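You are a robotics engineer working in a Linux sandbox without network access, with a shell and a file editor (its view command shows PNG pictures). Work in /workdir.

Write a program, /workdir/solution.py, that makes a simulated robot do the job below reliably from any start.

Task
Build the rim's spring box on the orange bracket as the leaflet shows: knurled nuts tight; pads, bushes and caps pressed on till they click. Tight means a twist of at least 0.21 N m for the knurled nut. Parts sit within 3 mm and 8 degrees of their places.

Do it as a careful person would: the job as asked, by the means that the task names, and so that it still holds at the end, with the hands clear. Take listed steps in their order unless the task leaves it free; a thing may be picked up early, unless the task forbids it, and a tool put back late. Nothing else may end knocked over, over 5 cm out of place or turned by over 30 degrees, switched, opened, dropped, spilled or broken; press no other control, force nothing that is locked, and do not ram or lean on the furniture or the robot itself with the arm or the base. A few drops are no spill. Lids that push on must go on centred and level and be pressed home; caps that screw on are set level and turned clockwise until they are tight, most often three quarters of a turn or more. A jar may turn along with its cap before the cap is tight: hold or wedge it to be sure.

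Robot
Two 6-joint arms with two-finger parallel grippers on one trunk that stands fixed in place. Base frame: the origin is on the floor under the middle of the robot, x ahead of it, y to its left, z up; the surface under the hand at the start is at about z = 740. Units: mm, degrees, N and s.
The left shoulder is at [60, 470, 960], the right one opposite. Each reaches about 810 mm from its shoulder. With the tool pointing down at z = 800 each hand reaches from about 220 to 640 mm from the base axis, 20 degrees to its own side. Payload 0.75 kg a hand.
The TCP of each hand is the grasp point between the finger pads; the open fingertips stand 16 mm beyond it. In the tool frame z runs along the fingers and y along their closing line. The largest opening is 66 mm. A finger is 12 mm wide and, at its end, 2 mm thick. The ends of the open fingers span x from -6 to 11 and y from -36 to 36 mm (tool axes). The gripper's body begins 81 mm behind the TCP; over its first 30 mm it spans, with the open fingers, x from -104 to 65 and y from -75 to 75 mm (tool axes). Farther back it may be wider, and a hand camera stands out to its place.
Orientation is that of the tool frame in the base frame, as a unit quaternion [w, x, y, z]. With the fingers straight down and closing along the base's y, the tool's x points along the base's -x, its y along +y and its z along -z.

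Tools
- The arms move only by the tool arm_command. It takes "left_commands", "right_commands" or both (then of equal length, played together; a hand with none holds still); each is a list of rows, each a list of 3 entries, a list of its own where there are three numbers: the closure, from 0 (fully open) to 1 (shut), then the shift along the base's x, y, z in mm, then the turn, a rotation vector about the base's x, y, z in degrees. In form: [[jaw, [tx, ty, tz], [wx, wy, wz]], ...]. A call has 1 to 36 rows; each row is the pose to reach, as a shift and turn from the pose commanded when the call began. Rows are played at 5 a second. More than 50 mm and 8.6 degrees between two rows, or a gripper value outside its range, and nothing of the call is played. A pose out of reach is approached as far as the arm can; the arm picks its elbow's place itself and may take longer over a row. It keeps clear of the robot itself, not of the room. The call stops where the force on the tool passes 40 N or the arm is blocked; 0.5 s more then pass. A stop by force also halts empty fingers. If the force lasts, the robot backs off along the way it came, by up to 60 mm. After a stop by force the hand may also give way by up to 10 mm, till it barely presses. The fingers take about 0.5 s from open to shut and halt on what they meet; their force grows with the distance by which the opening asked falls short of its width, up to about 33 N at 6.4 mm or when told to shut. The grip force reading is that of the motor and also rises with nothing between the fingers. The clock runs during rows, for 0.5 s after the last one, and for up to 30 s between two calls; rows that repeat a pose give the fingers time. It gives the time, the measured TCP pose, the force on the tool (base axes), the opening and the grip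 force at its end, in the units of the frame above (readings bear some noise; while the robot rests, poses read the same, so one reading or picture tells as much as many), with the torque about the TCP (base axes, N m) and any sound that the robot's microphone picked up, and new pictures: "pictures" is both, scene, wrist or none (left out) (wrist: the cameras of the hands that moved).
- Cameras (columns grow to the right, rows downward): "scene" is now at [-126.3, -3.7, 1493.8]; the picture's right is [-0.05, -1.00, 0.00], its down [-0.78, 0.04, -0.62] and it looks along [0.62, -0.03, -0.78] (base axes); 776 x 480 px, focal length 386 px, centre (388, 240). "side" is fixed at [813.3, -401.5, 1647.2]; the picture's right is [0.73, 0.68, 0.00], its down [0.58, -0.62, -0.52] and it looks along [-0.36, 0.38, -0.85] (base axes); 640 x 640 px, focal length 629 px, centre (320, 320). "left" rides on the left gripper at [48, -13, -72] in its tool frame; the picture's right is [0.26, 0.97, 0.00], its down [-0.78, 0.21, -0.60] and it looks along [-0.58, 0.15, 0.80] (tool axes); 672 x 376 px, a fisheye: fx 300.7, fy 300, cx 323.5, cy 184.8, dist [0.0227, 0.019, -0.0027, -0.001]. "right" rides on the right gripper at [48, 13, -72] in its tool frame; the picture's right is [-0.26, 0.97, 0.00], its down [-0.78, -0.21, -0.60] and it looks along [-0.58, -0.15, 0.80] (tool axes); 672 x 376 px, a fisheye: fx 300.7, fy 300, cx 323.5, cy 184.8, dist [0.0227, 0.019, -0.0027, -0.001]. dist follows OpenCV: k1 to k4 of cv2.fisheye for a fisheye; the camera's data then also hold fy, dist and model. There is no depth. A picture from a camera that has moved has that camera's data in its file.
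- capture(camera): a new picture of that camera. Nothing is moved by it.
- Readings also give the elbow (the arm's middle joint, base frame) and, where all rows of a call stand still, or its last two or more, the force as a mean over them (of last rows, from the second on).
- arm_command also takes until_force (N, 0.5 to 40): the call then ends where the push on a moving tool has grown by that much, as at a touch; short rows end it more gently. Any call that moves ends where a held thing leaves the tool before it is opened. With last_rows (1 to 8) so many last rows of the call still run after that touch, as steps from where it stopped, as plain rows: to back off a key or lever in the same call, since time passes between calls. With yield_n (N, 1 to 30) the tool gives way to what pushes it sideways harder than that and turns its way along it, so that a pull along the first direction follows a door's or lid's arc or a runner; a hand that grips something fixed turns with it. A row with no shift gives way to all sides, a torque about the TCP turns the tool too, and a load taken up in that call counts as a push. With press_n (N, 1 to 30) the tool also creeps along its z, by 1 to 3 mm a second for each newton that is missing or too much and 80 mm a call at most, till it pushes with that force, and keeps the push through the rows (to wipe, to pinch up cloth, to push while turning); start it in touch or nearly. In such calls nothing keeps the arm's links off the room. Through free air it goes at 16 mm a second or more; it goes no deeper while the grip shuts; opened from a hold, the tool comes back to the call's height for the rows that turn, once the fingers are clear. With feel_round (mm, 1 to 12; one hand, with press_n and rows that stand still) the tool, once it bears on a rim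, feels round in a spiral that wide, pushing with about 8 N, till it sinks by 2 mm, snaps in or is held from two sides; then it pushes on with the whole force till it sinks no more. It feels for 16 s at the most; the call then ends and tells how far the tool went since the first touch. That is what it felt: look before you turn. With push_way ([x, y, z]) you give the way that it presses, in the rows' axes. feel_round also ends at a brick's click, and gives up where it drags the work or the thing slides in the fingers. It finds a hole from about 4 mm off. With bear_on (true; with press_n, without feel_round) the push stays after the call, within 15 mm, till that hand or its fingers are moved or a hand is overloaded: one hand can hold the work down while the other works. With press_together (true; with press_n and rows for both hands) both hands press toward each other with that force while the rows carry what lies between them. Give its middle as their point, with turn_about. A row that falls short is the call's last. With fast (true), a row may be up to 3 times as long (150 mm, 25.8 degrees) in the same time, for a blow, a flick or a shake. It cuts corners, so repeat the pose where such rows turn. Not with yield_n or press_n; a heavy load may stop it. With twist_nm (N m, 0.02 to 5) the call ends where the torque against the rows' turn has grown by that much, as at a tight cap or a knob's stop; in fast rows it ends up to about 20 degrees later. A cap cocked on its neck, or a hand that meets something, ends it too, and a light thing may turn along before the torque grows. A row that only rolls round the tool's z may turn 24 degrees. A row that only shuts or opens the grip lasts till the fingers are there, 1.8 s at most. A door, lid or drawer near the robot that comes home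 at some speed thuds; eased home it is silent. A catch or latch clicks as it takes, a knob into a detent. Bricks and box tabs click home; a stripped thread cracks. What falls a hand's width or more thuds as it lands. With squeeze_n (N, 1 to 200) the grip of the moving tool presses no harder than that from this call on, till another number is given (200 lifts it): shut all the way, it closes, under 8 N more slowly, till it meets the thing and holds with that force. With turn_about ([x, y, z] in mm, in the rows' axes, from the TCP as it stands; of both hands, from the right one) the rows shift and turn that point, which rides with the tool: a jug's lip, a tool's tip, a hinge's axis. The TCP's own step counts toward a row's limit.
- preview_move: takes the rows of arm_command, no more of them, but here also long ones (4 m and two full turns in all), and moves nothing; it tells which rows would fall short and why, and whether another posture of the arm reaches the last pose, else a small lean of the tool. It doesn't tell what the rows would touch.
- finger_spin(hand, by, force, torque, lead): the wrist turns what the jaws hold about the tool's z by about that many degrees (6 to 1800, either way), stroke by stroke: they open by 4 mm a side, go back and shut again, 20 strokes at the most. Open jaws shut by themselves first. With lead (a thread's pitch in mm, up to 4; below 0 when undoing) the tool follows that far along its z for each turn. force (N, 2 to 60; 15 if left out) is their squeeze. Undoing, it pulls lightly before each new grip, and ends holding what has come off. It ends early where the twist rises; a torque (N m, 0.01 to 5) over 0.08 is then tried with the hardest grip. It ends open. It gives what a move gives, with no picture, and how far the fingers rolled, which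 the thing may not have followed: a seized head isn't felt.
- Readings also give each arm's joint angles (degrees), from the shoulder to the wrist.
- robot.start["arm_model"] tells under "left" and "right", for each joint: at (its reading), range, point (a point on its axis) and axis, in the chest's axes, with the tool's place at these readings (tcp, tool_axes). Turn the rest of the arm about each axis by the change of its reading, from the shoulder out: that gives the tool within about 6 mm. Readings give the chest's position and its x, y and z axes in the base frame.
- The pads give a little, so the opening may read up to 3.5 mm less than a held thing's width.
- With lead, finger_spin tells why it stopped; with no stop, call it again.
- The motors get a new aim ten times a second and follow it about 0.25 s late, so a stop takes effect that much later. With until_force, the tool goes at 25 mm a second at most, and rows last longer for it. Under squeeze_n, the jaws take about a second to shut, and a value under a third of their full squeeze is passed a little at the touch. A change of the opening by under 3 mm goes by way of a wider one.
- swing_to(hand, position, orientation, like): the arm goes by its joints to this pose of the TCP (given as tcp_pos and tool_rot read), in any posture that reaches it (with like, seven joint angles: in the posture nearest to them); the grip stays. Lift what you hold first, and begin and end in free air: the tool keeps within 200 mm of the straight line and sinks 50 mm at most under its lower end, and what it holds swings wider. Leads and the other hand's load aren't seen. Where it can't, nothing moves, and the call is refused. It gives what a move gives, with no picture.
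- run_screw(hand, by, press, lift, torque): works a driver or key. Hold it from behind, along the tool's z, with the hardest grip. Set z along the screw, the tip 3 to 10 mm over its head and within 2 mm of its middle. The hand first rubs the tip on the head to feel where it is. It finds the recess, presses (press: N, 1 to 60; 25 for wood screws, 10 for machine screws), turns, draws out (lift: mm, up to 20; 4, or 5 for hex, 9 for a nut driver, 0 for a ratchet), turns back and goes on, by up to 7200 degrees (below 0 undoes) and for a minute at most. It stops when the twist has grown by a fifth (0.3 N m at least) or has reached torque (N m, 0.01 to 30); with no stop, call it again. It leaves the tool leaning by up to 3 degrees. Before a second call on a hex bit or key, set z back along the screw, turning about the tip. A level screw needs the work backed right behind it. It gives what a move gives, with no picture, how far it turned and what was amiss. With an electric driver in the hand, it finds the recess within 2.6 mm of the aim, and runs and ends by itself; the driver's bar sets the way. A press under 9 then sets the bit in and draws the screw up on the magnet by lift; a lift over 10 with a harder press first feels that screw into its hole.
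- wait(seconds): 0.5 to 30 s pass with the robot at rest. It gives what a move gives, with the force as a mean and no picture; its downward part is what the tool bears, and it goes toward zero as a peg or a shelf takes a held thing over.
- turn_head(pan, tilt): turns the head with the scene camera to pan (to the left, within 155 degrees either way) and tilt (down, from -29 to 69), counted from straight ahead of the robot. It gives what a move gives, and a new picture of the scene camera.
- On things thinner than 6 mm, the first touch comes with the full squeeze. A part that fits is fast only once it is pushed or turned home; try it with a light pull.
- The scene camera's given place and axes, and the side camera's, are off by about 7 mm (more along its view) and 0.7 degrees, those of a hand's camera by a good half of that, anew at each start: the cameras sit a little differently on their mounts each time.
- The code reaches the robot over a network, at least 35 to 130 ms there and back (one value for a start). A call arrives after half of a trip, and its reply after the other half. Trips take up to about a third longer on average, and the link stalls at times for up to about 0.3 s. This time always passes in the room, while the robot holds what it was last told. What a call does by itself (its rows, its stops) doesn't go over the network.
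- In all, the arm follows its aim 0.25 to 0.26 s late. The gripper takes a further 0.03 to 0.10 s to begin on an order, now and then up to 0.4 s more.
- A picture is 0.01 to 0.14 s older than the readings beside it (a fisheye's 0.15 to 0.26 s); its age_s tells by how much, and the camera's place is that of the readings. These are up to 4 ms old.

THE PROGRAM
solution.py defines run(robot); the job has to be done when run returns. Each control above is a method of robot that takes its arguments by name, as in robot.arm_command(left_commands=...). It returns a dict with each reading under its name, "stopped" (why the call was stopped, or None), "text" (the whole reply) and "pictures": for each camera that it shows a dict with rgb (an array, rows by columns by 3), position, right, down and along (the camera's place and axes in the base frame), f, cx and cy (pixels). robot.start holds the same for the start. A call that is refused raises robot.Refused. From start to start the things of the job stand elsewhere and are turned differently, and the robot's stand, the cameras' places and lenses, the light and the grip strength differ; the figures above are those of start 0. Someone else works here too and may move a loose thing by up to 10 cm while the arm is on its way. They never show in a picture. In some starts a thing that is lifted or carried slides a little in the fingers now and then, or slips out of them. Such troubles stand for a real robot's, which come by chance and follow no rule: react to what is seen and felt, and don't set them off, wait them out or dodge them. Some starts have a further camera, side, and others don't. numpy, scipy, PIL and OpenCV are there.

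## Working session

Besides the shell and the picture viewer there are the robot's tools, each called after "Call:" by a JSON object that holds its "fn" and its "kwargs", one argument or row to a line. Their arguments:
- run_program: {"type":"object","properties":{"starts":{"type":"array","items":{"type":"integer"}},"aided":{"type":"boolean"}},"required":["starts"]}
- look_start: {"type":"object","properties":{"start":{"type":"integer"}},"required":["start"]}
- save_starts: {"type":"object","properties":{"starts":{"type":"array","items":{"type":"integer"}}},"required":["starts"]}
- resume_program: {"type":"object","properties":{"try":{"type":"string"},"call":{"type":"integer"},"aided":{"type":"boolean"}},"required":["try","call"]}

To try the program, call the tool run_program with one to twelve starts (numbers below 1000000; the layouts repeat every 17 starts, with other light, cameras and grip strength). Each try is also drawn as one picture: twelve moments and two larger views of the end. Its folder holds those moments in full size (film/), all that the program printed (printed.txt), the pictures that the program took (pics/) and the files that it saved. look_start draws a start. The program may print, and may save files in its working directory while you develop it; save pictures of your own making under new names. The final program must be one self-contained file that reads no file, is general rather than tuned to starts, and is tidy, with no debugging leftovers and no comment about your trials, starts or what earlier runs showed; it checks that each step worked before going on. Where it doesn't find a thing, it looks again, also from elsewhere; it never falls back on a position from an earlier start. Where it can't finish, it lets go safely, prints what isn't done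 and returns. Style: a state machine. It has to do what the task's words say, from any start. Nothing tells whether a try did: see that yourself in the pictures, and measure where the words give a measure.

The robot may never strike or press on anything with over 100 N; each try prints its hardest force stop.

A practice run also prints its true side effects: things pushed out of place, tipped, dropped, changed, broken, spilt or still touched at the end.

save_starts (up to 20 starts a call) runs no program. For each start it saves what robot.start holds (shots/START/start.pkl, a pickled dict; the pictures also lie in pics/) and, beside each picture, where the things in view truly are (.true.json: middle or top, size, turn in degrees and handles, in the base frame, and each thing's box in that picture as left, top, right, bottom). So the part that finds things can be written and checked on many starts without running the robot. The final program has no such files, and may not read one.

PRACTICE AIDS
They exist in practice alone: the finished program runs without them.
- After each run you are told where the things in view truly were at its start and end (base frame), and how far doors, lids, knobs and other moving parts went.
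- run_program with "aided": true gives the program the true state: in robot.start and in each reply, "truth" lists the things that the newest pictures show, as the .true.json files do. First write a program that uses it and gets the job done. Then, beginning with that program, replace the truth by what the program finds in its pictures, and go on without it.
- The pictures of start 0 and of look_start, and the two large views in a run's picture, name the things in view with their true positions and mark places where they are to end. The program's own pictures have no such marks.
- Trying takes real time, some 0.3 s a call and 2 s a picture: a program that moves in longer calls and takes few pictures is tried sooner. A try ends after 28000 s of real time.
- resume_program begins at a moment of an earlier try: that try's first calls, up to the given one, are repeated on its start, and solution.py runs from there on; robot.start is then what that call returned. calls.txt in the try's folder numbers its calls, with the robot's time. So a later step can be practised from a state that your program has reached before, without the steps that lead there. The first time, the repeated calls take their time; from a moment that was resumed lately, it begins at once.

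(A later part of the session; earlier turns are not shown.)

```bash
cd /workdir; cat src/c_kit.py src/e_world.py
```

```text
from b_vision import *  #dev

# ----------------------------------------------------------------------------
# The robot's shape
# ----------------------------------------------------------------------------

TABLE_Z = 740.0
SHOULDERS = {'left': np.array([60.0, 470.0, 960.0]), 'right': np.array([60.0, -470.0, 960.0])}
ARM_LENGTH = 606.0
HAND_LENGTH = 199.7
FULL_OPENING = 66.0
TIP = np.array([4.3, 0.0, 16.0])
TIP_ON_AXIS = np.array([0.0, 0.0, 16.0])
TIP_CORNER = np.array([-0.7, 0.0, 16.0])
ROOM = [box('table', (170, 1200), (-900, 900), (TABLE_Z - 50, TABLE_Z)),
        box('table', (-200, 192), (-700, 700), (TABLE_Z, TABLE_Z + 84))]
HAND_BULK = box('finger', (-120, 90), (-100, 100), (-300, 40))


def finger_corners(gap):
    """Corners of each finger's wedge and of its root, in the tool's frame."""
    wedge = ([(x, out, 16) for x in (-0.7, 9.3) for out in (0, 1.7)]
             + [(x, out, -32) for x in (-18, 18.8) for out in (0, 18)])
    root = [(x, out, z) for x in (-20, 20) for out, z in ((0, -32), (26, -32), (38, -44), (38, -70), (0, -70))]
    return [np.array([(x, side * (gap / 2 + 0.1 + 0.1 * (16 - z) + out), z) for x, out, z in piece])
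            for piece in (wedge, root) for side in (1, -1)]


def fingers(gap):
    """The two wedges, then the two roots."""
    return [Hull('finger', corners) for corners in finger_corners(gap)]


@lru_cache
def gripper_points(side, gap):
    """Points all over the gripper, to check what it would touch."""
    def lattice(*spans):
        axes = [np.linspace(a, b, 2 + int((b - a) / 9)) for a, b in spans]
        return np.stack(np.meshgrid(*axes), -1).reshape(-1, 3)

    lens = -14 if side == 'left' else 14
    points = [lattice((-30, 30), (-75, 75), (-81, -81)), lattice((-104, -30), (-23, 23), (-81, -81)),
              lattice((38, 66), (lens - 13, lens + 13), (-80, -67))]
    for corners in finger_corners(gap):
        first, second = np.triu_indices(len(corners), 1)
        points += [corners] + [corners[first] * t + corners[second] * (1 - t) for t in (0.25, 0.5, 0.75)]
    return np.vstack(points)


def pointing(roll, lean=0.0):
    """Tool axes: fingers down, leaning the way that the camera looks, then turned about the vertical."""
    return rot(z=roll) @ rot(y=180 - lean)


def tool_at(place, R, point=TIP):
    """The tool's pose that has one of its points, by default the middle of the fingertips, at a place."""
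    return frame(np.asarray(place, float) - R @ point, R)


def stretch(side, T):
    """Distance from the shoulder to the wrist."""
    return length(T[:3, 3] - HAND_LENGTH * T[:3, 2] - SHOULDERS[side])


def outward(side, point):
    """Heading from the shoulder to a point."""
    away = np.asarray(point)[:2] - SHOULDERS[side][:2]
    return np.degrees(np.arctan2(away[1], away[0]))


# ----------------------------------------------------------------------------
# The kit's shapes. Each thing's frame has x away from the robot, y to the left and z up,
# with its origin under its middle; the rocker shares the bracket's x and y.
# ----------------------------------------------------------------------------

STUD_TOP = 108.0
STUDS = [(22.0, 28.0), (22.0, -28.0)]
PEGS = [(58.0, 30.0), (58.0, -30.0)]
CORNER_HOLES = [(45.0, 74.0), (45.0, -74.0)]
HINGE = np.array([-50.0, 0.0, 31.6])
ROCKER_SEAT = 20.0
CUP_RIM = 5.5
FIN = np.array([-14.7, 0.0, 12.0])
TO_LEFT, TO_RIGHT = rot(x=-90), rot(x=90)
LABEL = box('white', (-63.5, -37), (-89, -57), (0, 4))


def bracket_solids():
    solids = [box('orange', (-78, 78), (-92, 92), (0, 4)), box('orange', (-53.2, -47.2), (-50, 50), (4, 20))]
    for side, way in ((1, TO_LEFT), (-1, TO_RIGHT)):
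        solids += [box('orange', (-70, -30.2), (50 * side, 54 * side), (4, 47.2)),
                   Hole('orange', 5.7, 54, frame(HINGE, way)), Hole('orange', 5.7, -50, frame(HINGE, way))]
    solids += [Hole('orange', 7.1, 4, frame((x, y, 0))) for x, y in CORNER_HOLES]
    solids += [Round('steel', 4.8, 6, STUD_TOP - 0.8, frame((x, y, 0))) for x, y in STUDS]
    return solids + [Round('steel', 3.4, 4, 11.6, frame((x, y, 0))) for x, y in PEGS]


def rocker_solids():
    axis = HINGE - ROCKER_SEAT * UP
    return ([box('orange', (-59.5, 70), (-48, 48), (0, 4)), box('orange', (-16.7, -12.7), (-30, 30), (4, 28)),
             Round('orange', 9, -48, 48, frame(axis, TO_LEFT))]
            + [Hole('orange', 6, 48, frame(axis, way)) for way in (TO_LEFT, TO_RIGHT)]
            + [Hole('orange', 5.8, 4, frame((x, y, 0))) for x, y in STUDS])


SITE_SHAPES = {
    'bracket': bracket_solids(),
    'rocker': [],
    'table': [],
    'right tray': [box('wood', (-76.7, 76.7), (-104, 104), (0, 12)), box('wood', (-5, 4), (2, 99), (12, 20))],
    'left tray': [box('wood', (-51.7, 51.7), (-104, 104), (0, 12))],
    'rack': [box('wood', (-20, 20), (-86, 146), (0, 12)), box('wood', (-12, 12), (113, 127), (12, 24.5))]
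            + [box('wood', (-13, 13), (y - 4, y + 4), (12, 27)) for y in (-29.5, 40.3)],
}


class Kind:
    """A sort of part: its shape, its places on a tray, and the ways to hold it.

    Round parts lie along their own z. A hold is the tool's pose in the part's frame, and comes
    with a cost; width is what the fingers close on. A twin looks the same from both ends, and
    face is what shows of a part that sits on a stud.
    """

    def __init__(self, solids, width, holds, tray, slots, twin=False, face=None):
        self.solids, self.width, self.holds = solids, width, holds
        self.tray, self.slots, self.twin, self.face = tray, slots, twin, face or solids
        self.paint = solids[0].paint
        self.is_round = isinstance(solids[0], Round)
        self.turns = np.array([frame(R=rot(z=turn)) for turn in range(0, 360 if self.is_round else 1, 6)])
        corners = corners_of(solids)
        self.radius, self.height = np.linalg.norm(corners[:, :2], axis=1).max(), corners[:, 2].max()

    def rests(self, step):
        """The ways that it can come to rest over the origin of a level face: standing, then lying."""
        long, flat = self.height > 6 * self.radius, self.height < self.radius / 2
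        standing = [frame(), frame(self.height * UP, rot(x=180))][:0 if long else 1 if self.twin else 2]
        lying = frame((0, 0, self.radius - 2 * long), rot(y=90 + 1.8 * long)) @ frame(-self.height / 2 * UP)
        turns = range(90, 270 if self.twin else 450, step)
        return standing + [frame(R=rot(z=turn)) @ lying for turn in turns if not flat]

    def tumbling_holds(self):
        """Holds round its middle from every side, 15 degrees apart."""
        return [tool_at(self.height / 2 * UP, pointing(0, lean), TIP - 3.5 * UP) for lean in range(0, 360, 15)]


def from_above(height, cost=0.0):
    """Holds of a standing part, with the fingertips so high over its lower end."""
    return [(tool_at((0, 0, height), pointing(0, lean)), cost + 0.1 * lean) for lean in range(0, 41, 5)]


def upright(x, ys, z=12.0):
    return [frame((x, y, z)) for y in ys]


def chamfered(paint, radius, height, drop):
    """A cylinder whose top edge is cut off."""
    return [Round(paint, radius, 0, height - drop), Round(paint, radius - 2, height - 0.1, height)]


def bore(paint, radius):
    """The mouth of a hole in a part's lower end."""
    return Hole(paint, radius, 0, frame(R=rot(x=180)))


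FIN_HOLDS = [(tool_at(FIN, rot(y=-cant) @ pointing(-90), TIP_ON_AXIS), 1.8 * cant)
             for cant in range(0, 31, 2)]
PIN_SHANK_HOLDS = [(tool_at((5, 0, 60), rot(y=90 - lean)), 0.1 * lean) for lean in (0, 10, 20)]
CAP_END_HOLDS = [(tool_at((0, -1, 8.5), rot(x=90 + askew)), 0.6 * abs(askew))
                 for askew in (0, 6, -6, 12, -12, 18, -18, 24, -24)]
CAP_SIDE_HOLDS = [(tool_at((-4, 0, 11), rot(y=-90 - 28)), 0)]

KINDS = {
    'bush': Kind([Round('white', 6.8, 0, 4), Round('white', 12, 4, 14, bevel=1.0),
                  Hole('white', 4.8, 14), bore('white', 4.8)],
                 24, from_above(8), 'left tray', upright(-26, (-75, -25))),
    'pad': Kind(chamfered('black', 11, 16, 3) + [bore('black', 3.8)],
                22, from_above(8), 'left tray', upright(-26, (25, 75))),
    'rocker': Kind(rocker_solids(), 4, FIN_HOLDS, 'rocker', [frame()]),
    'pin': Kind([Round('steel', 9, 0, 10.5, bevel=0.8), Round('steel', 5, 10.5, 135.5, bevel=1.2)],
                10, PIN_SHANK_HOLDS, 'rack', [frame((0, -68, 30), TO_LEFT)]),
    'pin cap': Kind(chamfered('blue', 9, 17, 2) + [bore('blue', 5.4)],
                    18, CAP_SIDE_HOLDS, 'rack', [frame((0, 111.5, 30), TO_LEFT)]),
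    'cup': Kind([Round('black', 16, 0, 9.7, mouth=14), Hole('black', 14.2, 9.7),
                 Hole('black', 6, 2.5), bore('black', 6)],
                32, from_above(3), 'left tray', upright(26, (-25, 25))),
    'spring': Kind([Round('black', 12.4, 0, 41.5)],
                   25, from_above(20), 'right tray', upright(53.3, (75, 25)), twin=True),
    'keeper': Kind([Round('brass', 8, 0, 5), Round('brass', 13.5, 5, 13, bevel=2.0),
                    Hole('brass', 5.3, 13), bore('brass', 5.3)],
                   28, from_above(5), 'right tray', upright(53.3, (-25, -75)),
                   face=[Round('olive', 13.8, 11, 13, bevel=1.0), Hole('olive', 5.3, 13)]),
    'washer': Kind([Round('steel', 11.8, 0, 2), Hole('steel', 5.3, 2)],
                   24, from_above(-2.5) + from_above(0.5, 45)[:4], 'right tray', upright(-0.5, (75, 25), 20.0), twin=True),
    'nut': Kind([Round('steel', 13.8, 0, 12, bevel=0.6), Hole('steel', 5.2, 12), bore('steel', 5.2)],
                28, from_above(4), 'right tray', upright(-0.5, (-25, -75)), twin=True,
                face=[Round('steel', 13.6, 10.5, 12), Hole('steel', 5.2, 12)]),
    'thread cap': Kind(chamfered('red', 8, 15, 2) + [bore('red', 5.0)],
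                       16, from_above(5), 'right tray', upright(-52.3, (25, -25))),
}
from d_arm import *  #dev

# ----------------------------------------------------------------------------
# Where things are
# ----------------------------------------------------------------------------

class Part:
    """A small part: the site that it lies on or is fitted to, and its pose there."""

    def __init__(self, name, site, pose):
        self.name, self.kind, self.site, self.pose = name, KINDS[name], site, pose
        self.fitted = self.strayed = False


def top_view(picture, paint, height, cell):
    """Likeness to a paint on a level grid over the table, from -0.5 to 0.5 and 0 where unseen; and the grid."""
    xs, ys = np.arange(252, 860, cell), np.arange(-540, 541, cell)
    grid = np.stack(np.meshgrid(xs, ys, [TABLE_Z + height], indexing='ij'), -1)[:, :, 0]
    pixels = picture.project(carry(inv(picture.told), grid))
    return (sample(picture.likeness(paint), pixels) - 0.5) * np.float32(picture.shows(pixels)), grid


def find_slab(picture, slab, taken):
    """Best place for a site's base plate in the head's picture, away from the plates already taken."""
    cell, border = 4, 14
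    low, high = slab.corners.min(0), slab.corners.max(0)
    view, grid = top_view(picture, slab.paint, high[2], cell)
    for other in taken:
        flat = carry(inv(other.pose), grid) * [1, 1, 0] + UP
        view[other.distance(flat) < 8] = -0.5
    span = np.arange(-42, 43) * cell
    patch = np.stack(np.meshgrid(span, span, [1.0], indexing='ij'), -1)[:, :, 0]
    best = (-np.inf, None)
    for angle in range(-60, 61, 3):
        local = patch @ rot(z=angle)
        outside = np.maximum(low - local, local - high)[..., :2].max(-1)
        inner, ring = outside < 0, (outside > 2) & (outside < border)
        score = cv2.filter2D(view, -1, np.float32(inner / inner.sum() - ring / ring.sum()),
                             borderType=cv2.BORDER_CONSTANT)
        peak = np.unravel_index(np.argmax(score), score.shape)
        if score[peak] > best[0]:
            best = (score[peak], frame((*grid[peak][:2], TABLE_Z), rot(z=angle)))
    return best


class World:
    """The sites (bracket, rocker, trays, rack) as the head sees them, and the parts on them."""

    def __init__(self, link):
        self.link = link
        self.gains = grey_gains(link.latest['pictures']['scene']['rgb'])
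        self.places = {'table': frame(TABLE_Z * UP)}
        self.parts = [Part(name, kind.tray, slot) for name, kind in KINDS.items() for slot in kind.slots]

    def solids(self, site, without=None):
        solids = list(SITE_SHAPES[site])
        for part in self.parts:
            if part.site == site and part is not without:
                solids += placed(part.kind.solids, part.pose)
        return solids

    def part(self, name):
        """The next part of some name that is to be fitted, or else the last one that was."""
        return min((part for part in self.parts if part.name == name), key=lambda part: part.fitted)

    def seen_from(self, site, other):
        return inv(self.places[site]) @ self.places[other]

    def on_table(self, site, pose, part):
        """The middle of a part that has some pose at a site, in the table's frame."""
        return carry(self.seen_from('table', site) @ pose, part.kind.height / 2 * UP)

    def scene(self, views, without=None):
        """All known solids, in a frame in which views gives each site's pose."""
        solids = [solid for site, view in views.items() for solid in placed(self.solids(site, without), view)]
        return solids + placed(ROOM, views['table'] @ inv(self.places['table']))

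    def around(self, site, without=None):
        """All known solids in one site's frame."""
        return self.scene({other: self.seen_from(site, other) for other in self.places}, without)

    def head_picture(self, pan, tilt):
        self.link.call('turn_head', pan=pan, tilt=tilt)
        return Picture(self.link.call('capture', camera='scene')['pictures']['scene'], self.gains)

    def survey(self, picture):
        """Find the sites in a picture of the head's; gives those that are missing."""
        taken, missing, platform = [], [], placed(ROOM[1:], inv(picture.told) @ frame((20, 0, 0)))
        for site in SITE_SHAPES:
            shape = self.solids(site)
            if not shape or site == 'table':
                continue
            score, place = find_slab(picture, shape[0], taken)
            if score < 0.3:
                missing.append(site)
                continue
            fit = Fit(picture, shape, inv(picture.told) @ place, (6, 6, 0, 0, 0, 4), platform, (4, 3, 2), step=4.0)
            self.places[site] = picture.told @ fit.pose
            taken += placed(shape[:1], self.places[site])
            log('survey', site, self.places[site][:2, 3], round(heading(self.places[site]), 1), round(score, 2), round(fit.share, 2))  #dev
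        keep('survey', picture, [(self.solids(s), inv(picture.told) @ p) for s, p in self.places.items() if self.solids(s)])  #dev
        return missing

    def bearing(self, hand, site):
        if site not in hand.bearings:
            hand.bearings[site] = Bearing(shifted(self.places[site], hand.offset), hand.skew)
        return hand.bearings[site]

    def expect(self, hand, site):
        """A site's pose in the frame of a hand's camera, by the readings."""
        return hand.mount @ inv(self.bearing(hand, site).local(hand.pose))

    def sight(self, hand, site, picture, doubt=3.0):
        """Fit a site to a hand's picture and learn from it; gives the site's pose in the camera's frame.

        doubt is how far (mm) the site may be from where the hand expects it.
        """
        bearing, read = self.bearing(hand, site), hand.pose
        solids = self.solids(site)
        hiders = hand.in_view()
        expected = self.expect(hand, site)
        if site == 'table':
            return expected
        for doubt in sorted({doubt, max(doubt, 8.0), max(doubt, 30.0)}):
            steps = np.linspace(-doubt, doubt, 2 * int(np.ceil(doubt / 2.5)) + 1)
            turns = (0,) if doubt < 10 else (-9, -6, -3, 0, 3, 6, 9)
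            moves = [frame((x, y, 0), rot(z=a)) for a in turns for x in steps for y in steps]
            start = expected if doubt < 5 else best_guess(picture, solids, expected, moves, hiders, step=6.0)[0]
            fit = Fit(picture, solids, expected, doubt * np.array([0.5, 0.5, 0.3, 0.1, 0.1, 0.2]), hiders,
                      reaches=(8, 5, 3, 3) if doubt < 10 else (16, 12, 8, 5, 3, 3), start=start)
            if fit.share > (0.65 if doubt < 5 else 0.5) and fit.count > min(4 * doubt, 50):
                break
        else:
            log('sight failed', site, fit.share, fit.count, keep('lost ' + site, picture, [(solids, fit.pose, hiders)], expected=expected))  #dev
            return None
        log('  sight', site, untwist(inv(expected) @ fit.pose), 'share', round(fit.share, 2), fit.count, keep(site, picture, [(solids, fit.pose, hiders)], read=read, mount=hand.mount, gap=hand.gap))  #dev
        fresh = not bearing.known
        bearing.learn(read, inv(fit.pose) @ hand.mount)
        hand.skew = bearing.skew
        hand.offset = np.where([fresh, fresh, True], (bearing.place - self.places[site])[:3, 3], hand.offset)
        hand.bearings.pop('table', None)
        return fit.pose

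    def floors(self, site):
        """Points all over the faces on which a part can come to rest at a site."""
        faces = [((200, -520), (720, 520, 0))] * (site == 'table')
        faces += [(low, high) for low, high in map(bounds_of, self.solids(site)) if (high - low)[:2].prod() > 8000]
        floors = [np.stack(np.meshgrid(np.arange(low[0], high[0], 5), np.arange(low[1], high[1], 5), high[2]), -1).reshape(-1, 3)
                  for low, high in faces]
        return [points[LABEL.distance(points) > 9] if site == 'bracket' else points for points in floors]

    def leads(self, picture, views, scene, kind):
        """Where a picture shows a patch that may be a part of some kind: (score, site, point), best first.

        views holds each site's pose in the camera's frame, and scene all the solids known to be there.
        """
        inner = 0.65 * min(kind.radius, max(kind.height / 2, 0.7 * kind.radius), 6 if kind.height > 100 else 20)
        outer = min(np.hypot(kind.radius, kind.height / 2), 2 * kind.radius) + 3
        ring = np.array([rot(z=turn)[:2, 0] for turn in range(0, 360, 30)])
        found = []
        for site, view in views.items():
            for feet in self.floors(site):
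                middle = carry(view, feet + min(kind.radius, kind.height / 2) * UP)
                shown = picture.shows(picture.project(middle), 8) & (middle[:, 2] > 0)
                feet, middle = feet[shown], middle[shown]
                if len(feet):
                    distance = np.linalg.norm(middle, axis=1)
                    spokes = ring * (picture.focal[0] / distance)[:, None, None]
                    inside, outside = (picture.project(middle)[:, None] + radius * spokes for radius in (inner, outer))
                    contrast = np.linalg.norm(sample(picture.rgb, inside) - sample(picture.rgb, outside), axis=2)
                    score = np.percentile(contrast / (contrast + 25), 30, axis=1) * sample(picture.likeness(kind.paint), inside).mean(1)
                    best = np.flatnonzero(score > 0.15)
                    free = first_hit(scene, np.zeros(3), unit(middle[best]))[0] > distance[best]
                    free &= clearance(scene, middle[best, None]) > min(kind.height / 2 - 0.5, 4)
                    found += [(score[k], site, feet[k], middle[k]) for k in best[free]]
        leads = []
        for lead in sorted(found, key=lambda lead: -lead[0]):
            if len(leads) < 4 and all(length(lead[3] - other[3]) > 25 for other in leads):
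                leads.append(lead)
        return [lead[:3] for lead in leads]


def grid(*halves, steps=(1.5, 1.5, 1.5, 3.0, 3.0, 3.0)):
    """Moves that cover so much to each side along and about x, y and z."""
    spans = [np.linspace(-half, half, 2 * int(np.ceil(half / step)) + 1) for half, step in zip(halves, steps)]
    return [twist(v) for v in np.stack(np.meshgrid(*spans), -1).reshape(-1, 6)]


def find_part(picture, solids, pivot, guess, hiders, doubt, slack):
    """Fit a part's solids to a picture; gives its pose in the camera's frame, and the fit.

    pivot is a frame on the part; doubt (how far to search) and slack go by its axes.
    """
    solids = placed(solids, inv(pivot))
    step = 1.0 if len(solids) < 5 else 2.0
    start, _ = best_guess(picture, solids, guess @ pivot, grid(*doubt), hiders, step=1.5 * step, gap=2.5)
    fit = Fit(picture, solids, guess @ pivot, slack, hiders, reaches=(6, 4, 3, 3), step=step, start=start)
    log('  part', untwist(inv(guess @ pivot) @ fit.pose), 'share', round(fit.share, 2), 'cover', round(fit.cover, 2), fit.count, keep('part', picture, [(solids, fit.pose, hiders)], guess=guess, pivot=pivot))  #dev
    return fit.pose @ inv(pivot), fit


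def identify(picture, kind, foot, scene):
    """How a part lies best near a point of a level face (a frame in the camera's); gives a score and its pose."""
    sight_line = np.linspace(0, 1, 30)[:, None] * foot[:3, 3]
    hiders = [solid for solid in scene if clearance([solid], sight_line) < 25 + kind.height / 2]
    long = kind.height > 100
    along = max(kind.height / 2 - kind.radius, 0) + 7.5
    tries = []
    for rest in kind.rests(5 if long else 15):
        lying = abs(rest[2, 2]) < 0.5
        level = frame(R=rot(z=np.degrees(np.arctan2(rest[1, 2], rest[0, 2])) * lying))
        solids = placed(kind.solids, inv(level) @ rest)
        moves = [frame((x, y, 0)) for x in np.linspace(-along, along, 15 if along > 9 else 7) for y in np.linspace(-7.5, 7.5, 7)]
        pose, score = best_guess(picture, solids, foot @ level, moves, hiders, step=2.5, gap=2.0)
        tries.append((score + (not lying), solids, pose, inv(level) @ rest))
    results = []
    for _, solids, pose, rest in sorted(tries, key=lambda one: -one[0])[:8]:
        fit = Fit(picture, solids, pose, (4, 4, 1.5, 0.3, 0.3, 8), hiders, reaches=(5, 4, 3, 3), step=1.0)
        proof = evidence(picture, solids, fit.pose, hiders) / (2 * np.pi * kind.radius + 2 * kind.height)
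        results.append((fit.share * min(fit.cover + 0.4, 1) * min(fit.count / 30, 1) + 0.3 * proof, fit.pose @ rest))
    return max(results, key=lambda result: result[0])
```

```bash
cd /workdir; cat src/d_arm.py
```

```text
from c_kit import *  #dev

# ----------------------------------------------------------------------------
# Arms
# ----------------------------------------------------------------------------

FULL_STRETCH = 596.0
EASY_STRETCH = 585.0
CARRY_Z = TABLE_Z + STUD_TOP + 28
PARKING = {'left': (350.0, 350.0, 1000.0), 'right': (400.0, -350.0, 1000.0)}
# For each joint: by how many degrees its command must lead before it moves, by how many it
# may go in a row, and how soft it is beside the others.
DEAD_BAND = np.array([0.08, 0.95, 0.5, 0.2, 0.25, 0.1])
STRIDE = np.array([5.0, 5.0, 7.0, 9.0, 9.0, 9.0])
SOFTNESS = np.array([1.0, 1.0, 1.0, 3.0, 3.0, 3.0])
SHOULDER = np.array([0.0, 1.0, 0.0, 0.0, 0.0, 0.0])
WRIST = np.array([0.0, 0.0, 0.0, 1.0, 1.0, 1.0])
ROLL = np.array([0.0, 0.0, 0.0, 0.0, 0.0, 1.0])


class Trouble(Exception):
    """A step did not work out."""


class Link:
    """The robot, its latest readings, and whether it has heard a part click on and not pop off again."""

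    def __init__(self, robot):
        self.robot = robot
        self.latest = robot.start
        self.clicked = False
        LINK[0] = self; self.calls = 0  #dev

    def call(self, control, **arguments):
        self.calls += 1  #dev
        if self.latest['time'] > 2800: raise SystemExit('dev cap')  #dev
        try:
            reply = getattr(self.robot, control)(**arguments)
        except self.robot.Refused as refusal:
            raise Trouble(f'{control} was refused: {refusal}') from None
        if reply.get('truth'): TRUTH[0] = reply['truth']  #dev
        if 'time' in reply:
            self.latest = reply
        if said(reply).strip() and control != 'capture': log('SAID', said(reply))  #dev
        for sound in re.findall('snap|click|pop', str(reply.get('heard'))):
            self.clicked = sound != 'pop'
        return reply


class Chain:
    """An arm's six joints, from the model that the robot gives."""

    def __init__(self, model, chest):
        self.used = np.linalg.norm(model['axis'], axis=1) > 0.5
        self.zero = np.array(model['at'])[self.used]
        self.points = np.array(model['point'])[self.used] + chest
        self.axes = unit(model['axis'])[self.used]
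        axes = Rotation.from_matrix(np.transpose(model['tool_axes']))
        self.tool = frame(np.add(model['tcp'], chest), axes.as_matrix())

    def forward(self, angles, point=(0, 0, 0)):
        """The tool's pose, and how one of its points shifts and turns for a degree of each joint."""
        turns = Rotation.from_rotvec(self.axes * (angles - self.zero)[:, None], degrees=True).as_matrix()
        T, pivots, axes = np.eye(4), [], []
        for pivot, axis, R in zip(self.points, self.axes, turns):
            pivots.append(carry(T, pivot))
            axes.append(T[:3, :3] @ axis)
            T = T @ frame(pivot - R @ pivot, R)
        T = T @ self.tool
        return T, np.c_[np.radians(np.cross(axes, carry(T, point) - pivots)), axes].T

    def pose(self, angles):
        return self.forward(angles)[0]

    def solve(self, goal, angles):
        """Joint angles, near those given, that put the tool at goal."""
        for _ in range(30):
            T, slopes = self.forward(angles)
            step = np.linalg.solve(slopes.T @ slopes + 0.01 * np.eye(6), slopes.T @ offset_of(goal, T))
            angles = angles + step * min(1, 15 / max(np.abs(step).max(), 1e-9))
            if np.abs(step).max() < 0.003:
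                break
        return np.r_[angles[:5], wrap(angles[5])]


class Arm:
    """One arm, steered joint by joint in the frame of its own readings.

    Each joint's command leads its goal by the joint's dead band, in the way that it is to go,
    and by its sag, which is learnt from the moves through free air.
    """

    def __init__(self, link, side):
        self.link, self.side = link, side
        self.chain = Chain(link.latest['arm_model'][side], link.latest['chest position'])
        self.opening = FULL_OPENING
        self.load = None
        self.start_afresh()

    def start_afresh(self):
        """Take the measured pose for the commanded one, as the robot does after a stop."""
        self.command, self.sag = self.angles, np.zeros(6)

    def reading(self, name):
        return self.link.latest[f'{self.side}_{name}']

    @property
    def pose(self):
        w, x, y, z = self.reading('tool_rot')
        return frame(self.reading('tcp_pos'), Rotation.from_quat([x, y, z, w]).as_matrix())

    @property
    def angles(self):
        return self.chain.solve(self.pose, np.array(self.reading('joint angles'))[self.chain.used])

    @property
    def gap(self):
        return self.reading('finger_gap')

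    @property
    def jaw(self):
        return float(np.clip(1 - self.opening / FULL_OPENING, 0, 1))

    @property
    def parked(self):
        return length(self.pose[:3, 3] - PARKING[self.side]) < 30

    @property
    def holding(self):
        return self.load is not None and self.gap > max(self.load.kind.width - 4, 2)

    def within_reach(self, T, reach=FULL_STRETCH):
        """T, drawn in toward the shoulder if the arm is too short for it."""
        wrist = T[:3, 3] - HAND_LENGTH * T[:3, 2] - SHOULDERS[self.side]
        excess = length(wrist[:2]) - np.sqrt(max(reach ** 2 - wrist[2] ** 2, 0))
        return shifted(T, -max(excess, 0) * unit(wrist * [1, 1, 0]))

    def over(self, T):
        """An easy pose above T, in which the hand and its load pass over everything on the table."""
        tilt = rotvec(Rotation.align_vectors([-UP], [T[:3, 2]])[0].as_matrix())
        R = rot(*(unit(tilt) * max(length(tilt) - 28, 0))) @ T[:3, :3]
        points = [TIP, *(carry(self.load.pose, corners_of(self.load.kind.solids)) if self.load else [])]
        height = max(T[2, 3], CARRY_Z - (points @ R[2]).min())
        return self.within_reach(frame((*T[:2, 3], height), R), EASY_STRETCH - 5)

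    def play(self, commands, **options):
        """Send a row for each set of joint commands, and more where they lie far apart."""
        rows, last = [], self.command
        for command in commands:
            step = offset_of(self.chain.pose(command), self.chain.pose(last))
            count = int(max(length(step[:3]) / 46, length(step[3:]) / 8.2, *np.abs(command - last) / STRIDE)) + 1
            rows += list(np.linspace(last, command, count + 1)[1:])
            last = command
        while rows:
            count = 36 if np.ptp([row[5] for row in rows]) < 120 else 20
            batch, rows, start = rows[:count], rows[count:], self.chain.pose(self.command)
            steps = [offset_of(self.chain.pose(row), start).tolist() for row in batch]
            sent = {f'{self.side}_commands': [[self.jaw, step[:3], step[3:]] for step in steps]}
            reply = self.link.call('arm_command', **sent, **options)
            log('      play', len(batch), 'cmd', batch[-1], 'q', self.angles, 'sag', self.sag, round(stretch(self.side, self.pose)), self.reading('force'))  #dev
            self.command = batch[-1]
            if reply['stopped']:
                self.start_afresh()
                raise Trouble(f'the {self.side} arm was {reply["stopped"]}')
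            if 'out of reach' in reply['text'] and np.abs(self.angles + self.sag - self.command).max() > 2.5:
                self.start_afresh()
                raise Trouble(f'the {self.side} arm does not reach')

    def drive(self, path, learn):
        """Lead the joints through a list of angles; learn is the share of the miss put down to sag."""
        start = last = self.angles
        lead, commands, moved = self.command - start, [], np.zeros(6, bool)
        for angles in path:
            moving = np.abs(angles - last) > 0.004
            lead = np.where(moving, self.sag + DEAD_BAND * np.sign(angles - last), lead)
            commands.append(angles + lead)
            last, moved = angles, moved | moving
        taken_up = self.command + 0.85 * (commands[0] - path[0] + start - self.command)
        self.play([taken_up, taken_up + 0.3 * (commands[0] - taken_up), *commands, commands[-1]])
        if length(self.reading('force')) < 19:
            self.sag = np.clip(self.sag + learn * moved * np.clip(last - self.angles, -3, 3), -12, 12)

    def move(self, *stops, pace=36.0, learn=1.0):
        """Go along straight lines through some poses, by at most pace mm a row."""
        last, path = self.pose, [self.angles]
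        for stop in stops:
            step = offset_of(stop, last)
            count = int(max(length(step[:3]) / pace, length(step[3:]) / 7)) + 1
            for k in range(count):
                path.append(self.chain.solve(self.within_reach(between(last, stop, (k + 1) / count)), path[-1]))
            last = stop
        self.drive(path[1:], learn)

    def travel(self, goal):
        """Go up, over everything on the table, and come down on a pose."""
        first, last = self.over(self.pose), self.over(goal)
        halfway = self.chain.pose((self.angles + self.chain.solve(last, self.angles)) / 2)
        self.move(shifted(self.pose, (first - self.pose)[2, 3] / 2 * UP), first,
                  frame((first[:3, 3] + last[:3, 3]) / 2, halfway[:3, :3]),
                  last, shifted(goal, (last - goal)[2, 3] / 2 * UP), goal)

    def rise(self, height=40.0):
        self.move(shifted(self.pose, height * UP), pace=10)

    def park(self):
        if not self.parked:
            self.travel(frame(PARKING[self.side], pointing(0)))

    def trim(self, goal, point, way):
        """Correct the miss of a point of the tool across a way, with the wrist alone.

        The wrist swings back and comes again, since a small step would not break it loose.
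        """
        angles = self.angles
        miss = np.r_[carry(goal, point) - carry(self.pose, point), offset_of(goal, self.pose)[3:]]
        weights = block_diag(np.eye(3) - np.outer(way, way), 0.4 * np.eye(3))
        slopes = self.chain.forward(angles, point)[1] * WRIST
        target = angles + np.linalg.lstsq(weights @ slopes, weights @ miss, rcond=None)[0]
        command = target + self.sag + DEAD_BAND * WRIST
        self.play([command - 1.2 * WRIST, command, command])
        self.sag = self.sag + 0.5 * WRIST * (target - self.angles)

    def settle(self, goal, within, short, point=TIP, way=UP):
        """Bring a point of the tool to its goal, within so many mm across a way and short along it."""
        for attempt in range(9):
            miss = carry(self.pose, point) - carry(goal, point)
            across, along = length(np.cross(miss, way)), abs(miss @ way)
            tilt = length(offset_of(goal, self.pose)[3:])
            log('    settle', miss, round(across, 1), round(miss @ way, 1), 'tilt', round(tilt, 1))  #dev
            ease = 1 + 0.07 * attempt
            if miss @ way > short + 2 and self.reading('force') @ way > 11:
                raise Trouble(f'the {self.side} hand has come down on something')
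            if across > 6 or along > short * ease or tilt > 2.2 * ease:
                self.move(*[shifted(goal, 12 * way)] * bool(miss @ way < 10), goal, pace=5, learn=0.7)
            elif across > within * ease:
                self.trim(goal, point, way)
            else:
                return

    def arc(self, point):
        """The way that a point of the tool rises when the shoulder alone moves."""
        slope = self.chain.forward(self.angles, point)[1][:3] @ SHOULDER
        return unit(slope) * np.sign(slope[2])

    def dip(self, depth, point):
        """Lower a point of the tool by the shoulder alone, the surest way to go a few mm."""
        angles = self.angles
        change = -depth * SHOULDER / (self.chain.forward(angles, point)[1][2] @ SHOULDER)
        rest = angles + self.sag + DEAD_BAND * np.sign(change)
        self.play([rest + change * share for share in (-0.2, 0.33, 0.67, 1, 1)])

    def push(self, way, amount, point=TIP):
        """Push harder along a way, by so many mm of the arm's give; gives the force that way."""
        slopes = way @ self.chain.forward(self.angles, point)[1][:3]
        change = amount * SOFTNESS * slopes / (SOFTNESS * slopes @ slopes)
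        self.play([self.command + change * share for share in (0.33, 0.67, 1, 1)])
        return -way @ self.reading('force')

    def feel_round(self, way, force):
        """Push along a way and feel round in a spiral till the load sinks into its seat."""
        rows = {f'{self.side}_commands': [[1.0, [0, 0, 0], [0, 0, 0]]] * 3}
        self.link.call('arm_command', **rows, press_n=force, feel_round=4.5, push_way=way.tolist())
        self.start_afresh()

    def roll(self, angle, pace=21.0, **options):
        """Turn the last joint alone to an angle, by pace degrees a row; gives why it stopped, if it did."""
        while abs(angle - self.command[5]) > 0.01:
            turn = float(np.clip(angle - self.command[5], -min(160, 30 * pace), min(160, 30 * pace)))
            axis = self.chain.forward(self.command)[1][3:] @ ROLL
            shares = [*np.linspace(0, 1, int(abs(turn) / pace) + 2)[1:], 1]
            rows = [[self.jaw, [0, 0, 0], (axis * turn * share).tolist()] for share in shares]
            stopped = self.link.call('arm_command', **{f'{self.side}_commands': rows}, **options)['stopped']
            log('      roll', round(turn), 'q', self.angles, self.reading('torque'), self.reading('force'), self.gap)  #dev
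            if stopped:
                self.start_afresh()
                return stopped
            self.command = self.command + turn * ROLL
        return None

    def true_up(self):
        """Learn the true axis of the commanded pose, so that a roll leaves the other joints at rest.

        The wrist's joints show how the tool sways in a half turn through free air.
        """
        self.travel(self.within_reach(frame(self.pose[:3, 3] * [1, 1, 0] + (CARRY_Z + 30) * UP, pointing(0)), 500))
        back = self.command[5]
        for end in (90, -90, 90):
            self.roll(-end)
            angles, first = self.angles, self.chain.pose(self.command)
            self.roll(end)
            sway, second = (self.angles - angles)[3:5], self.chain.pose(self.command)
            slopes = np.linalg.inv(self.chain.forward(self.command)[1])[3:5, 3:] @ (second - first)[:3, :2]
            tilt = np.linalg.solve(slopes, sway)
            command = self.chain.solve(second @ frame(R=rot(*tilt)), self.command)
            self.sag, self.command = self.sag + command - self.command, command
            log('true up', sway, tilt.round(2).tolist(), self.sag)  #dev
            if length(sway) < 0.4:
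                break
        self.roll(back)

    def relax(self, share=1.0):
        """Stay where the arm is, and give up some share of what it pushes with."""
        self.play(list(np.linspace(self.command, self.command + share * (self.angles + self.sag - self.command), 4)[1:]))

    def jaws(self, opening, rows=3, **options):
        self.opening = opening
        self.play([self.command] * rows, **options)


class Hand(Arm):
    """An arm with its camera, what it holds, and what it knows of where things are."""

    def __init__(self, link, side):
        super().__init__(link, side)
        data = link.latest['pictures'][side]
        self.gains = grey_gains(data['rgb'])
        self.told_mount = inv(Picture(data, self.gains).told) @ self.pose
        self.mount = self.told_mount
        self.skew = np.eye(3)
        self.offset = np.zeros(3)
        self.bearings = {}

    def photograph(self):
        return Picture(self.link.call('capture', camera=self.side)['pictures'][self.side], self.gains)

    def fingers_in_view(self):
        return placed(fingers(self.gap), self.mount)

    def in_view(self):
        """The fingers and what they hold, in the camera's frame."""
        held = placed(self.load.kind.solids, self.mount @ self.load.pose) if self.load else []
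        return self.fingers_in_view() + held

    def calibrate(self):
        """Find how the camera really sits, from the outline of the open fingers against the table."""
        for roll in (0, 40, -80):
            if roll:
                self.roll(self.command[5] + roll)
            if self.find_fingers(self.photograph()):
                return

    def find_fingers(self, picture):
        shape = fingers(FULL_OPENING)
        moves = [frame((x, y, z)) for x in range(-12, 13, 2) for y in range(-10, 11, 2) for z in range(-14, 15, 2)]
        guess, _ = best_guess(picture, shape[:2], self.told_mount, moves, placed(shape[2:], self.told_mount))
        fit = Fit(picture, shape[:2], guess, (5, 5, 5, 0.35, 0.35, 0.35), placed(shape[2:], guess),
                  reaches=(8, 6, 4, 3), step=1.0)
        self.mount = fit.pose
        log(self.side, 'mount', untwist(inv(self.told_mount) @ fit.pose), round(fit.share, 2), keep('cal', picture, [(shape, fit.pose)]))  #dev
        return fit.share > 0.75


class Bearing:
    """How one hand's readings relate to a site: where it stands, and how the tool is skewed there."""

    def __init__(self, place, skew):
        self.place, self.skew, self.first = place, skew, None

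    @property
    def known(self):
        return self.first is not None

    def local(self, read):
        return inv(self.place) @ frame(read[:3, 3], self.skew @ read[:3, :3])

    def read(self, local):
        T = self.place @ local
        T[..., :3, :3] = self.skew.T @ T[..., :3, :3]
        return T

    def learn(self, read, local):
        """Take in that the tool is at local while it reads as read."""
        whole = local[:3, :3] @ read[:3, :3].T
        turn = heading(self.skew) - heading(whole)
        trusted = not self.known and abs(wrap(turn - heading(self.place))) < 6
        level = rot(z=heading(self.place) if trusted else turn)
        self.skew = level @ whole
        self.place = frame(read[:3, 3] - level @ local[:3, 3], level)
        self.first = self.first if self.known else self.place
```

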